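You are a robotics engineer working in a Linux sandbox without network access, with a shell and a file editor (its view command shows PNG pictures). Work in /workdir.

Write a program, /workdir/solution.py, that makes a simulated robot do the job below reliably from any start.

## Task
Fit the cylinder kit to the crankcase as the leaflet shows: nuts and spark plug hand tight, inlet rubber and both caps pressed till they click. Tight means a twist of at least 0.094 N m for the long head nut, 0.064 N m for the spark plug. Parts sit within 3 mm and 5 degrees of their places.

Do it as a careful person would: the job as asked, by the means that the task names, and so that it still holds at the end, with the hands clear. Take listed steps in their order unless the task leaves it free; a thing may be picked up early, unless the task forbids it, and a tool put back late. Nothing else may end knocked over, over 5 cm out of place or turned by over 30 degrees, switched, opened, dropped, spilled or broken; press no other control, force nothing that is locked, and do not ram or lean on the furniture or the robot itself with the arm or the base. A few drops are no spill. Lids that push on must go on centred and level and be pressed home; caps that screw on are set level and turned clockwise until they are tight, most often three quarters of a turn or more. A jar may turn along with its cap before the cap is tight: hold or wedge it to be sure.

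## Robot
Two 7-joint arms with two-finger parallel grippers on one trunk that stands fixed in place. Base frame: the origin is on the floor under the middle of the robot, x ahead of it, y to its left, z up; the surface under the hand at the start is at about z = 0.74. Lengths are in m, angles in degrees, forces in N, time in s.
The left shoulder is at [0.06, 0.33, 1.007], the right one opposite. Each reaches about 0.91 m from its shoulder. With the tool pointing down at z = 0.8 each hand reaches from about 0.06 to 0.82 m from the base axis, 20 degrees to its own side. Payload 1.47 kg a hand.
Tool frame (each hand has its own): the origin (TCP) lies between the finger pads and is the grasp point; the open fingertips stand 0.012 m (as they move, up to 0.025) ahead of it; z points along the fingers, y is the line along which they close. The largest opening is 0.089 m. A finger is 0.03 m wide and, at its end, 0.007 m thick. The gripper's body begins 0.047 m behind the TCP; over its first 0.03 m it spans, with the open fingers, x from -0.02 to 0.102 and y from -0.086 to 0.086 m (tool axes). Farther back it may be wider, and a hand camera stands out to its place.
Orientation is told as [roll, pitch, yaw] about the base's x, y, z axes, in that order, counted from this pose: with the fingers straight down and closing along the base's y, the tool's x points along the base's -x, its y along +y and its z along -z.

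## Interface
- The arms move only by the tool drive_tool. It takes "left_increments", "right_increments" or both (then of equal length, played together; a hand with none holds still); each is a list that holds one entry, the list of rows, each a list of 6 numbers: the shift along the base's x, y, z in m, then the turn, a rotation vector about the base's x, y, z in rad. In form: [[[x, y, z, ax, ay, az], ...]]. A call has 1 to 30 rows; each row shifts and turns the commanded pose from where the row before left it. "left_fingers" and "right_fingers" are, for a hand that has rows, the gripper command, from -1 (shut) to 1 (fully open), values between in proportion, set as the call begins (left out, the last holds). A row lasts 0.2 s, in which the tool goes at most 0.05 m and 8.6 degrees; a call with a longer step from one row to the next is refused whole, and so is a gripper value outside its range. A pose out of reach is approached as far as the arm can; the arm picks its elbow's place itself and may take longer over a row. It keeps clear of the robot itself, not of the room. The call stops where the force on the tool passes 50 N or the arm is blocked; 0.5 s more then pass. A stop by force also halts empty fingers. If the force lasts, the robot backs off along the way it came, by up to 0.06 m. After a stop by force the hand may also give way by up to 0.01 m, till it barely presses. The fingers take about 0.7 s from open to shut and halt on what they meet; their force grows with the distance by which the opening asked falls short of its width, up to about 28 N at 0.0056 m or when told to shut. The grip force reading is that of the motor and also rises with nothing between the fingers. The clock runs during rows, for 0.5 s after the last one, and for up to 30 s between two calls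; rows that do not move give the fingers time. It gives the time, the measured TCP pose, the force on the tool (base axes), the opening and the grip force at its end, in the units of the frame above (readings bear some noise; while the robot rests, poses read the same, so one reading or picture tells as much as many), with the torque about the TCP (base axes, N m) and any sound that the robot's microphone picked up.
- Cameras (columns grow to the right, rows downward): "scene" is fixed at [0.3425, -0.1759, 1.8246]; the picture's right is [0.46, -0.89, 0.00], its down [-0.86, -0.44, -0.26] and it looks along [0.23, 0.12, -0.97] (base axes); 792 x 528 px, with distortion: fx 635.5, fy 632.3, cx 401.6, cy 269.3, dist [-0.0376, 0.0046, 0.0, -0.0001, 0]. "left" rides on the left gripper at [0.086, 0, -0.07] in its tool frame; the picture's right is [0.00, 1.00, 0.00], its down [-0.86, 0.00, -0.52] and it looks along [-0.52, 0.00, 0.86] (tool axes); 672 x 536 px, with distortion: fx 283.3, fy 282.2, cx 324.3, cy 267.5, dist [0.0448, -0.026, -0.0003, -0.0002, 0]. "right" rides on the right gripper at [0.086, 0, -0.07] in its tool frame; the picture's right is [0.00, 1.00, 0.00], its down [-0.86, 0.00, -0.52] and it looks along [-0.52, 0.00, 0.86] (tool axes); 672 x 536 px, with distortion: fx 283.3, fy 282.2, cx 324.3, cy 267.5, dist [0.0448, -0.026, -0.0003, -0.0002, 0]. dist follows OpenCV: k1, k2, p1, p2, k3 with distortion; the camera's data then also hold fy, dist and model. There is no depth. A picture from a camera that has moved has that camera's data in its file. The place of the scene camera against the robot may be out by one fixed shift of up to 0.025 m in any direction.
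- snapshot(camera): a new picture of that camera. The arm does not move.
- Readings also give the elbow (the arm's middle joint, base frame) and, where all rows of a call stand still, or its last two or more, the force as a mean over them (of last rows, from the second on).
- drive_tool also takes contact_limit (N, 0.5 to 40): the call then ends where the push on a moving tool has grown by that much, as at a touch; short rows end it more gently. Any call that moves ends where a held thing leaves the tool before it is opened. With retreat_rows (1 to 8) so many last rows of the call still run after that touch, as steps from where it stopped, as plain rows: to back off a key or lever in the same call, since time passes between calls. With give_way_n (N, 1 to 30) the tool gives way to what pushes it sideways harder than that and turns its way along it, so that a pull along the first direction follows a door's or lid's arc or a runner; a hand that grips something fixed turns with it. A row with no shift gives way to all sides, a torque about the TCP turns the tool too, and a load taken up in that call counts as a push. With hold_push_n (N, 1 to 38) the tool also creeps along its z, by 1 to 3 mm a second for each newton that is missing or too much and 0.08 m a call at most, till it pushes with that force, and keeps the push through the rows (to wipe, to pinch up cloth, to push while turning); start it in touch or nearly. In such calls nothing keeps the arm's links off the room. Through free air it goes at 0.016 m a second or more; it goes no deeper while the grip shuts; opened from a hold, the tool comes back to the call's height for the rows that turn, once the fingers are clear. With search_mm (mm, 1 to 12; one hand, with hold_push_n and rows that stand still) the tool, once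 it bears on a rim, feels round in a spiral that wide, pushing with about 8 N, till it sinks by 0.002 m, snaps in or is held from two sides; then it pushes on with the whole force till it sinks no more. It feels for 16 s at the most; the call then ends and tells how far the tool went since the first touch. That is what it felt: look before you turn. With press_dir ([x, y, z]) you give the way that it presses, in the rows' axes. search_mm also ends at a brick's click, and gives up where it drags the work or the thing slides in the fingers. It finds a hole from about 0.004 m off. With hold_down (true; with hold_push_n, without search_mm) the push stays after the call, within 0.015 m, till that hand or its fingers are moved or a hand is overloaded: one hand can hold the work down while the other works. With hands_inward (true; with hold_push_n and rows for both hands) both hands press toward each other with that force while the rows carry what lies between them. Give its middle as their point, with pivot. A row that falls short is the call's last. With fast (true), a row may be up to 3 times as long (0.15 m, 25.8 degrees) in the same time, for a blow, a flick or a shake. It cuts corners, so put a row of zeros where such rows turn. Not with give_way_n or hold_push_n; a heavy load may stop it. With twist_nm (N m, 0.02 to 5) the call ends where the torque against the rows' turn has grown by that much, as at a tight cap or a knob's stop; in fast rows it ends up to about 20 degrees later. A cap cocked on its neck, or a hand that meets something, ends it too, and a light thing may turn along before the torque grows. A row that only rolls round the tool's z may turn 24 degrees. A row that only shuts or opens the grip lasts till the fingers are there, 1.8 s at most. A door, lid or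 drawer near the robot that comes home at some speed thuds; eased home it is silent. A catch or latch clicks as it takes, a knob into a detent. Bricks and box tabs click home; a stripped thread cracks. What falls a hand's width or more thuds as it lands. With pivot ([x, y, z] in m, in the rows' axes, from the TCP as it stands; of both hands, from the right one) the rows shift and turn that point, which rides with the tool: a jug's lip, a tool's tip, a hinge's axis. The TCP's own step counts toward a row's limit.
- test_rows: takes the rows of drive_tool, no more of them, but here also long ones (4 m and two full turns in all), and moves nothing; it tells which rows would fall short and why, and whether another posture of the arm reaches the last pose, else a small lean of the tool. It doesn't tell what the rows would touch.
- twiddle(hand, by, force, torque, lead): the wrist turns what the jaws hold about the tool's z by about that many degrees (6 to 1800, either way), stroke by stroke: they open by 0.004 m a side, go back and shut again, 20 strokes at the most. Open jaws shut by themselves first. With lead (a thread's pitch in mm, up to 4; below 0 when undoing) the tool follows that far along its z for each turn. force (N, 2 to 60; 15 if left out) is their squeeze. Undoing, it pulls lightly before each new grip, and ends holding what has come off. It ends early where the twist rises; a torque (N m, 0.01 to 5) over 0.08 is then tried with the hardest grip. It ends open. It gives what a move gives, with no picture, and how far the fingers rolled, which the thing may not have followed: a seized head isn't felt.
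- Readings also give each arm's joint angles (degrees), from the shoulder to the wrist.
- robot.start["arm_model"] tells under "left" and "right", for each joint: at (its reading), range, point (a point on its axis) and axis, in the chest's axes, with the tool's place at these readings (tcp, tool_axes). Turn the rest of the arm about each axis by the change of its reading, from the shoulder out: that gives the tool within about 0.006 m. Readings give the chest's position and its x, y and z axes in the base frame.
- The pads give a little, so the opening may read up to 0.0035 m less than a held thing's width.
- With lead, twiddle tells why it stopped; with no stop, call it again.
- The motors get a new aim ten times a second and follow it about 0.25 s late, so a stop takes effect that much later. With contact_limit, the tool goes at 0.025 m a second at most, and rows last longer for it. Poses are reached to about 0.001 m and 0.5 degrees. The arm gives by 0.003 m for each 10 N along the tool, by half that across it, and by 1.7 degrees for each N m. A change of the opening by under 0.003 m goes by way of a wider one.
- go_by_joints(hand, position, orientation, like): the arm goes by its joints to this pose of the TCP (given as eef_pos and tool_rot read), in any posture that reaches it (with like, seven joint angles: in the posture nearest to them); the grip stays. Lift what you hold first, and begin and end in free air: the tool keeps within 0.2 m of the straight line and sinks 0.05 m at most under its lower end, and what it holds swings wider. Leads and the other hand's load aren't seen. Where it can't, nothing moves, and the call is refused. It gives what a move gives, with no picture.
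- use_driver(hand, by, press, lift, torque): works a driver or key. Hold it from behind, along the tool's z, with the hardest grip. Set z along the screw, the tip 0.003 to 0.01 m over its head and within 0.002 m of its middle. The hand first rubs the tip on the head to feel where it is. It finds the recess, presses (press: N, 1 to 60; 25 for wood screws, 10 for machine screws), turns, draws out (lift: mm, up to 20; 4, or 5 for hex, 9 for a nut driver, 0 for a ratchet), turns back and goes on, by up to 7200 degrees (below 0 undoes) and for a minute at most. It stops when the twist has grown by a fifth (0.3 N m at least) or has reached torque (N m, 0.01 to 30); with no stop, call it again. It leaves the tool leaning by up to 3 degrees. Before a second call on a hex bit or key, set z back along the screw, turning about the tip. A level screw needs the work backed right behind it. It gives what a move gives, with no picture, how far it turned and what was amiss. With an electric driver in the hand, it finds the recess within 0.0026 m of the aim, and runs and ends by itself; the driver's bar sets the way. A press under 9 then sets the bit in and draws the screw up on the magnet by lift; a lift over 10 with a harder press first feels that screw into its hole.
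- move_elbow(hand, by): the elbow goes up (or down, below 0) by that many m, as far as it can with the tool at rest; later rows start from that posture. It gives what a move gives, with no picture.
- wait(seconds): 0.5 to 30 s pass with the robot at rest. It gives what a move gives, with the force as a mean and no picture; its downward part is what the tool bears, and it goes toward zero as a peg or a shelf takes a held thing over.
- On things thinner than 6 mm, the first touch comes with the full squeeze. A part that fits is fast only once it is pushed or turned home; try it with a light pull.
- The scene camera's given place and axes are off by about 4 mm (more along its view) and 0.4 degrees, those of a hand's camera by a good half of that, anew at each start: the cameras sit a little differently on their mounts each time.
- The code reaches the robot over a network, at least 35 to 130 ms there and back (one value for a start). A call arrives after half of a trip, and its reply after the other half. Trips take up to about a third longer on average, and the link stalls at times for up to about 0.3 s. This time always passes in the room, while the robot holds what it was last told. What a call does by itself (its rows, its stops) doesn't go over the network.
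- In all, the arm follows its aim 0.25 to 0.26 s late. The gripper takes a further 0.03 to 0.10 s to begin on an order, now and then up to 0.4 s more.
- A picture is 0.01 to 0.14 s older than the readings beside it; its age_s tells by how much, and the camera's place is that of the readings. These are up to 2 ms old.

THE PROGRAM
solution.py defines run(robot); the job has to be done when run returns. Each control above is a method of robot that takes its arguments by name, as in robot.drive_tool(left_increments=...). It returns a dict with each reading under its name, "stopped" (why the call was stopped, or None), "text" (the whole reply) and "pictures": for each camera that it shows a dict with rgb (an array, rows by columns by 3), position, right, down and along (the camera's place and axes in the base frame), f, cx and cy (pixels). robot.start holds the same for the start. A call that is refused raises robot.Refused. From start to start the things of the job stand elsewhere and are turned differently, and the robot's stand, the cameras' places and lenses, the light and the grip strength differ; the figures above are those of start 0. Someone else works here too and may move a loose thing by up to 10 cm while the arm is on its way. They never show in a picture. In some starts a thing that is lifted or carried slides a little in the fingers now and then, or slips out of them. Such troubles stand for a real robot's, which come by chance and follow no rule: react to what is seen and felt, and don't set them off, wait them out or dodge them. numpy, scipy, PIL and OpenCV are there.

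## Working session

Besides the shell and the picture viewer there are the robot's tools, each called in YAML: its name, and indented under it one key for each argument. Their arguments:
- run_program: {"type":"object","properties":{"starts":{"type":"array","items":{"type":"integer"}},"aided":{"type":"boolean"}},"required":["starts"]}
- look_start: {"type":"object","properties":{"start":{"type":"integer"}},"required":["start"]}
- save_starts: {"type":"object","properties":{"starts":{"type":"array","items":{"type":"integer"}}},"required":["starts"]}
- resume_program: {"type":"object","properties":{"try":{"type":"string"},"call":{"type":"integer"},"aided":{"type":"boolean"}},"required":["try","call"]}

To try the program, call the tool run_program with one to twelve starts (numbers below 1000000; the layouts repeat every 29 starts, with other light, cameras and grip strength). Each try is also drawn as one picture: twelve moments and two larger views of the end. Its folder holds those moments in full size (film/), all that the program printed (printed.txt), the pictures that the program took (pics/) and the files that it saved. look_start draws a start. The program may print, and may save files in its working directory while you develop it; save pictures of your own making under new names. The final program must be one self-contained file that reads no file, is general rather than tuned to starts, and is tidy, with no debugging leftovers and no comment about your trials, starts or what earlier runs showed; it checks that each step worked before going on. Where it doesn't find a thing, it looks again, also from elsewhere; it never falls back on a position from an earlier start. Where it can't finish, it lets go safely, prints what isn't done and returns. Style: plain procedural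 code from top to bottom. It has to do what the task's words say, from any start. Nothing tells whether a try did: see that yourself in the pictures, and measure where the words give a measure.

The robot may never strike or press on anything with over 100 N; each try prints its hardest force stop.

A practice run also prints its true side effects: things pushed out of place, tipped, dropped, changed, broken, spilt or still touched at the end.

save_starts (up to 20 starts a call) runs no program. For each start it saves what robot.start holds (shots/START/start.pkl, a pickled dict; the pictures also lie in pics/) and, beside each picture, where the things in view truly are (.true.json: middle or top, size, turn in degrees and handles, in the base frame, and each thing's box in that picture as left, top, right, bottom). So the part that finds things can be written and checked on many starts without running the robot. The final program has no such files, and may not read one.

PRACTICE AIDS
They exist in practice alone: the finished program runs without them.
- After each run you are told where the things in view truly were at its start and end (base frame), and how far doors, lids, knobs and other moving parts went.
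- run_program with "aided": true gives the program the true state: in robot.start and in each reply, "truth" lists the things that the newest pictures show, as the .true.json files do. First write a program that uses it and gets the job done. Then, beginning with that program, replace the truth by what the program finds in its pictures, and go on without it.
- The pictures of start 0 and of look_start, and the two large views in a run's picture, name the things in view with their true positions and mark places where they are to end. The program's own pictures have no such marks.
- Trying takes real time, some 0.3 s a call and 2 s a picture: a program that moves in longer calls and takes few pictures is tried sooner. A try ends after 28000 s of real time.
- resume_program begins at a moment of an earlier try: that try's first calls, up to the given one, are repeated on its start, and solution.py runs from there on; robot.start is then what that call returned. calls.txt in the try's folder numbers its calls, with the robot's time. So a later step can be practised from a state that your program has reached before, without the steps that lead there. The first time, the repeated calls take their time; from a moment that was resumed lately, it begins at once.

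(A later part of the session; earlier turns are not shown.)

```bash
cd /workdir && cat runs/018_start20/log.txt | cut -c1-420 | tail -22; cat runs/019_start20/log.txt | cut -c1-300 | tail -16; grep -h "left the tool" runs/01*/log.txt | cut -c1-400 | head -3; cat runs/015_start20/log.txt | cut -c1-300 | tail -14
```

```text
twiddle tcp [520.2   3.  957.4] tipz-deck 100.4 w 19.9 F [ 0.8 -0.1  0.9] M [-0.03  0.   -0.01] fingers rolled: 2.0 | strokes: 2 | stopped: the twist at the wrist rose to the torque asked for
plug at tcp [ 430.8 -325.3  808.6] tipz-deck -48.2 w 26.2 F [-0.7  0.  -0.3] M [ 0.01  0.02 -0.01] 
shut tcp [ 430.8 -325.3  808.6] tipz-deck -48.3 w 12.1 F [-0.3 -0.7 -0.2] M [-0.03 -0.02 -0.02] 
rel [ 0.43 -0.17 59.6 ]
lifted tcp [ 429.9 -325.3  838.9] tipz-deck -18.0 w 12.1 F [ 0.4  0.5 -0.5] M [0.   0.   0.02] 
down 96.0 tcp [495.4  23.4 987.6] tipz-deck 130.7 w 12.1 F [ 0.  -0.9  0.4] M [ 0.02  0.04 -0.01] stopped in row 10 (right hand): the force on the tool changed by as much as was asked; the commanded pose now lies on the row's line, as far along as the tool got
twiddle tcp [494.7  23.7 985.1] tipz-deck 128.1 w 18.9 F [-0.2  0.1  0.4] M [-0.01 -0.03  0.01] fingers rolled: 1110.0 | strokes: 7
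z 93.50018244776226
twiddle tcp [494.2  23.2 982.3] tipz-deck 125.3 w 18.9 F [-0.3  1.4  0. ] M [ 0.    0.01 -0.02] fingers rolled: 577.0 | strokes: 6 | stopped: the twist at the wrist rose to the torque asked for
z 90.70188417564096
red at tcp [ 652.8 -414.1  777. ] tipz-deck -79.4 w 34.1 F [-0.3  0.   0.1] M [0.01 0.02 0.01] 
shut tcp [ 652.8 -414.1  776.8] tipz-deck -80.2 w 20.8 F [ 0.2 -0.4  0.1] M [-0.03  0.   -0.01] 
rel [ 0.27  0.08 36.8 ]
lifted tcp [ 653.1 -414.2  807.7] tipz-deck -49.3 w 20.8 F [0.9 0.  0.5] M [-0.01  0.01  0.01] 
down 136.6 tcp [ 494.9   23.7 1005.4] tipz-deck 148.4 w 20.8 F [-0.3 -0.1 -0.6] M [-0.01 -0.01  0.01] stopped in row 10 (right hand): the force on the tool changed by as much as was asked; the commanded pose now lies on the row's line, as far along as the tool got
down 119.7 tcp [494.9  24.4 988.5] tipz-deck 131.5 w 20.8 F [-0.5 -0.5  0.7] M [ 0.   -0.02  0.  ] stopped in row 13 (right hand): the force on the tool changed by as much as was asked; the commanded pose now lies on the row's line, as far along as the tool got
down 103.5 tcp [494.3  26.3 972.3] tipz-deck 115.3 w 20.8 F [-1.8  1.1  1.8] M [0.04 0.1  0.02] heard: snap | stopped in row 15 (right hand): the force on the tool changed by as much as was asked; the commanded pose now lies on the row's line, as far along as the tool got
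reed at tcp [560.  358.8 799.6] tipz-deck -54.7 w 52.0 F [-0.6  0.   0.7] M [0.01 0.01 0.03] 
shut tcp [560.  358.9 799.7] tipz-deck -56.4 w 38.1 F [-0.5 -0.3 -0.5] M [ 0.01 -0.03  0.02] 
rel [-10.01   0.23  26.24]
lifted tcp [559.7 359.7 829.5] tipz-deck -26.6 w 38.1 F [-0.7  0.  -0.7] M [ 0.01  0.   -0.01] 
down -12.9 tcp [503.4 -67.8 845.3] tipz-deck -10.8 w 38.1 F [-0.7 -0.2 -1. ] M [ 0.03  0.01 -0.01] stopped in row 14 (left hand): the force on the tool changed by as much as was asked; the commanded pose now lies on the row's line, as far along as the tool got
down -15.9 tcp [503.8 -68.2 842.6] tipz-deck -13.5 w 37.8 F [-0.1  0.7 -0.1] M [0.   0.01 0.01] stopped in row 16 (left hand): the force on the tool changed by as much as was asked; the commanded pose now lies on the row's line, as far along as the tool got
inlet rubber [660.05  89.17 746.61] -118.15910793673899 0.6378779108110135
rubber at tcp [660.2  88.8 783.1] tipz-deck -72.3 w 44.7 F [ 0.  -0.9 -0.3] M [ 0.02 -0.03  0.  ] 
shut tcp [660.2  88.8 783.1] tipz-deck -73.6 w 28.9 F [ 0.1 -0.7  0.5] M [-0.01  0.    0.  ] 
rel [-0.19  0.24 36.49]
lifted tcp [660.8  89.1 812.9] tipz-deck -43.8 w 28.9 F [-0.5  0.  -0.4] M [-0.06  0.02  0.  ] 
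down -1.6 tcp [502.8 -58.  866.9] tipz-deck 10.2 w 28.9 F [-0.3  0.2  0.8] M [ 0.   -0.02  0.01] stopped in row 9 (left hand): the force on the tool changed by as much as was asked; the commanded pose now lies on the row's line, as far along as the tool got
down -2.9 tcp [502.2 -57.8 865.6] tipz-deck 8.9 w 28.9 F [-0.2 -0.2  1. ] M [-0.03  0.   -0.02] heard: snap | stopped in row 8 (left hand): the force on the tool changed by as much as was asked; the commanded pose now lies on the row's line, as far along as the tool got
inlet cap [634.39 -61.63 740.75] -0.00015640411984828387 0.8844481155422412
ycap at tcp [634.5 -61.7 767.4] tipz-deck -87.3 w 49.5 F [ 0.4  0.8 -0.5] M [0.02 0.02 0.01] 
shut tcp [634.5 -61.9 767.4] tipz-deck -88.9 w 34.9 F [-0.5  0.3  0.5] M [-0.01  0.02  0.01] 
rel [-0.27  0.36 26.64]
lifted tcp [634.8 -61.5 797.6] tipz-deck -58.7 w 34.9 F [-0.1  0.4 -0.8] M [ 0.02  0.01 -0.02] 
down 18.3 tcp [501.7 -57.5 876.9] tipz-deck 20.6 w 34.9 F [-0.2 -0.4  0.2] M [-0.03 -0.02 -0.04] stopped in row 15 (left hand): the force on the tool changed by as much as was asked; the commanded pose now lies on the row's line, as far along as the tool got
down 18.2 tcp [502.1 -58.  876.8] tipz-deck 20.5 w 34.9 F [-0.2  0.6  0.6] M [-0.01  0.02 -0.01] stopped in row 7 (left hand): the force on the tool changed by as much as was asked; the commanded pose now lies on the row's line, as far along as the tool got
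down 6.3 tcp [501.8 -58.6 864.9] tipz-deck 8.6 w 34.9 F [-4.5  3.1 12.1] M [0.07 0.12 0.05] heard: snap
lifted tcp [ 390.3 -287.1  789.5] tipz-deck -63.1 w 10.4 F [-1.  -0.3  0.3] M [-0.01 -0.01  0.02] stopped in row 4 (right hand): the held thing left the tool; the commanded pose is now the measured one
over tcp [ 495.5   25.8 1040.7] tipz-deck 194.8 w 84.3 F [-0.5  0.1 -5.6] M [-0.06  0.   -0.01] left joints allow a turn about the tool's z of: [130.0, -230.0]
down 70.2 tcp [495.4  24.5 961.3] tipz-deck 115.4 w 84.3 F [ 0.4 -0.2 -5.2] M [ 0.   -0.04  0.01] left joints allow a turn about the tool's z of: [130.0, -230.0]
down 43.9 tcp [495.5  24.8 935. ] tipz-deck 89.1 w 84.3 F [ 0.  -0.1 -5.9] M [-0.03 -0.02 -0.03] left joints allow a turn about the tool's z of: [130.0, -230.0]
down 18.5 tcp [496.   24.7 909.6] tipz-deck 63.7 w 84.3 F [ 0.   0.2 -5.9] M [0.01 0.01 0.  ] left joints allow a turn about the tool's z of: [130.0, -230.0]
down 15.7 tcp [496.   24.5 906.8] tipz-deck 60.9 w 84.3 F [-1.2 -0.4 -3.7] M [0.03 0.02 0.  ] left joints allow a turn about the tool's z of: [130.0, -230.0] | stopped in row 5 (left hand): the force on the tool changed by as much as was asked; the commanded pose now lies on the row's line, as far a
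search 7.5 tcp [496.2  24.7 898.6] tipz-deck 52.7 w 84.3 F [ 1.3 -1.  -3.9] M [-0.06 -0.03 -0.03] left joints allow a turn about the tool's z of: [130.0, -230.0] | the left tool went since the first touch: [0.0, 0.0004, -0.0081] | stopped in row 3 (left hand): it sank and bears again, or is held fro
open tcp [496.1  24.7 898.5] tipz-deck 54.5 w 89.0 F [ 0.4 -0.2 -0.1] M [-0.03 -0.02 -0.03] left joints allow a turn about the tool's z of: [130.0, -230.0]
up tcp [496.8  24.2 957.7] tipz-deck 113.7 w 89.0 F [-0.4  0.2  0.1] M [-0.01  0.01  0.01] left joints allow a turn about the tool's z of: [130.0, -230.0]
copper at tcp [456.6 321.9 776. ] tipz-deck -74.4 w 70.1 F [-0.3 -0.2  0.3] M [-0.01 -0.03  0.  ] left joints allow a turn about the tool's z of: [80.0, -310.0]
shut tcp [456.6 322.  776. ] tipz-deck -77.8 w 54.9 F [-0.3 -0.7 -0.5] M [ 0.   -0.01 -0.02] left joints allow a turn about the tool's z of: [80.0, -310.0]
rel [ 0.33  0.17 19.2 ]
lifted tcp [456.5 322.  806.4] tipz-deck -47.4 w 54.9 F [-0.2 -0.1 -0.2] M [ 0.03 -0.01  0.02] left joints allow a turn about the tool's z of: [80.0, -260.0]
down 71.1 tcp [495.   24.7 922.3] tipz-deck 68.5 w 54.9 F [ 0.1 -0.4  0.6] M [-0.03  0.06  0.01] left joints allow a turn about the tool's z of: [130.0, -230.0] | stopped in row 29 (left hand): the force on the tool changed by as much as was asked; the commanded pose now lies on the row's line, as f
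open tcp [494.9  24.7 922.3] tipz-deck 70.2 w 63.4 F [ 0.5 -0.1 -0.7] M [ 0.02 -0.03  0.02] left joints allow a turn about the tool's z of: [130.0, -230.0]
```

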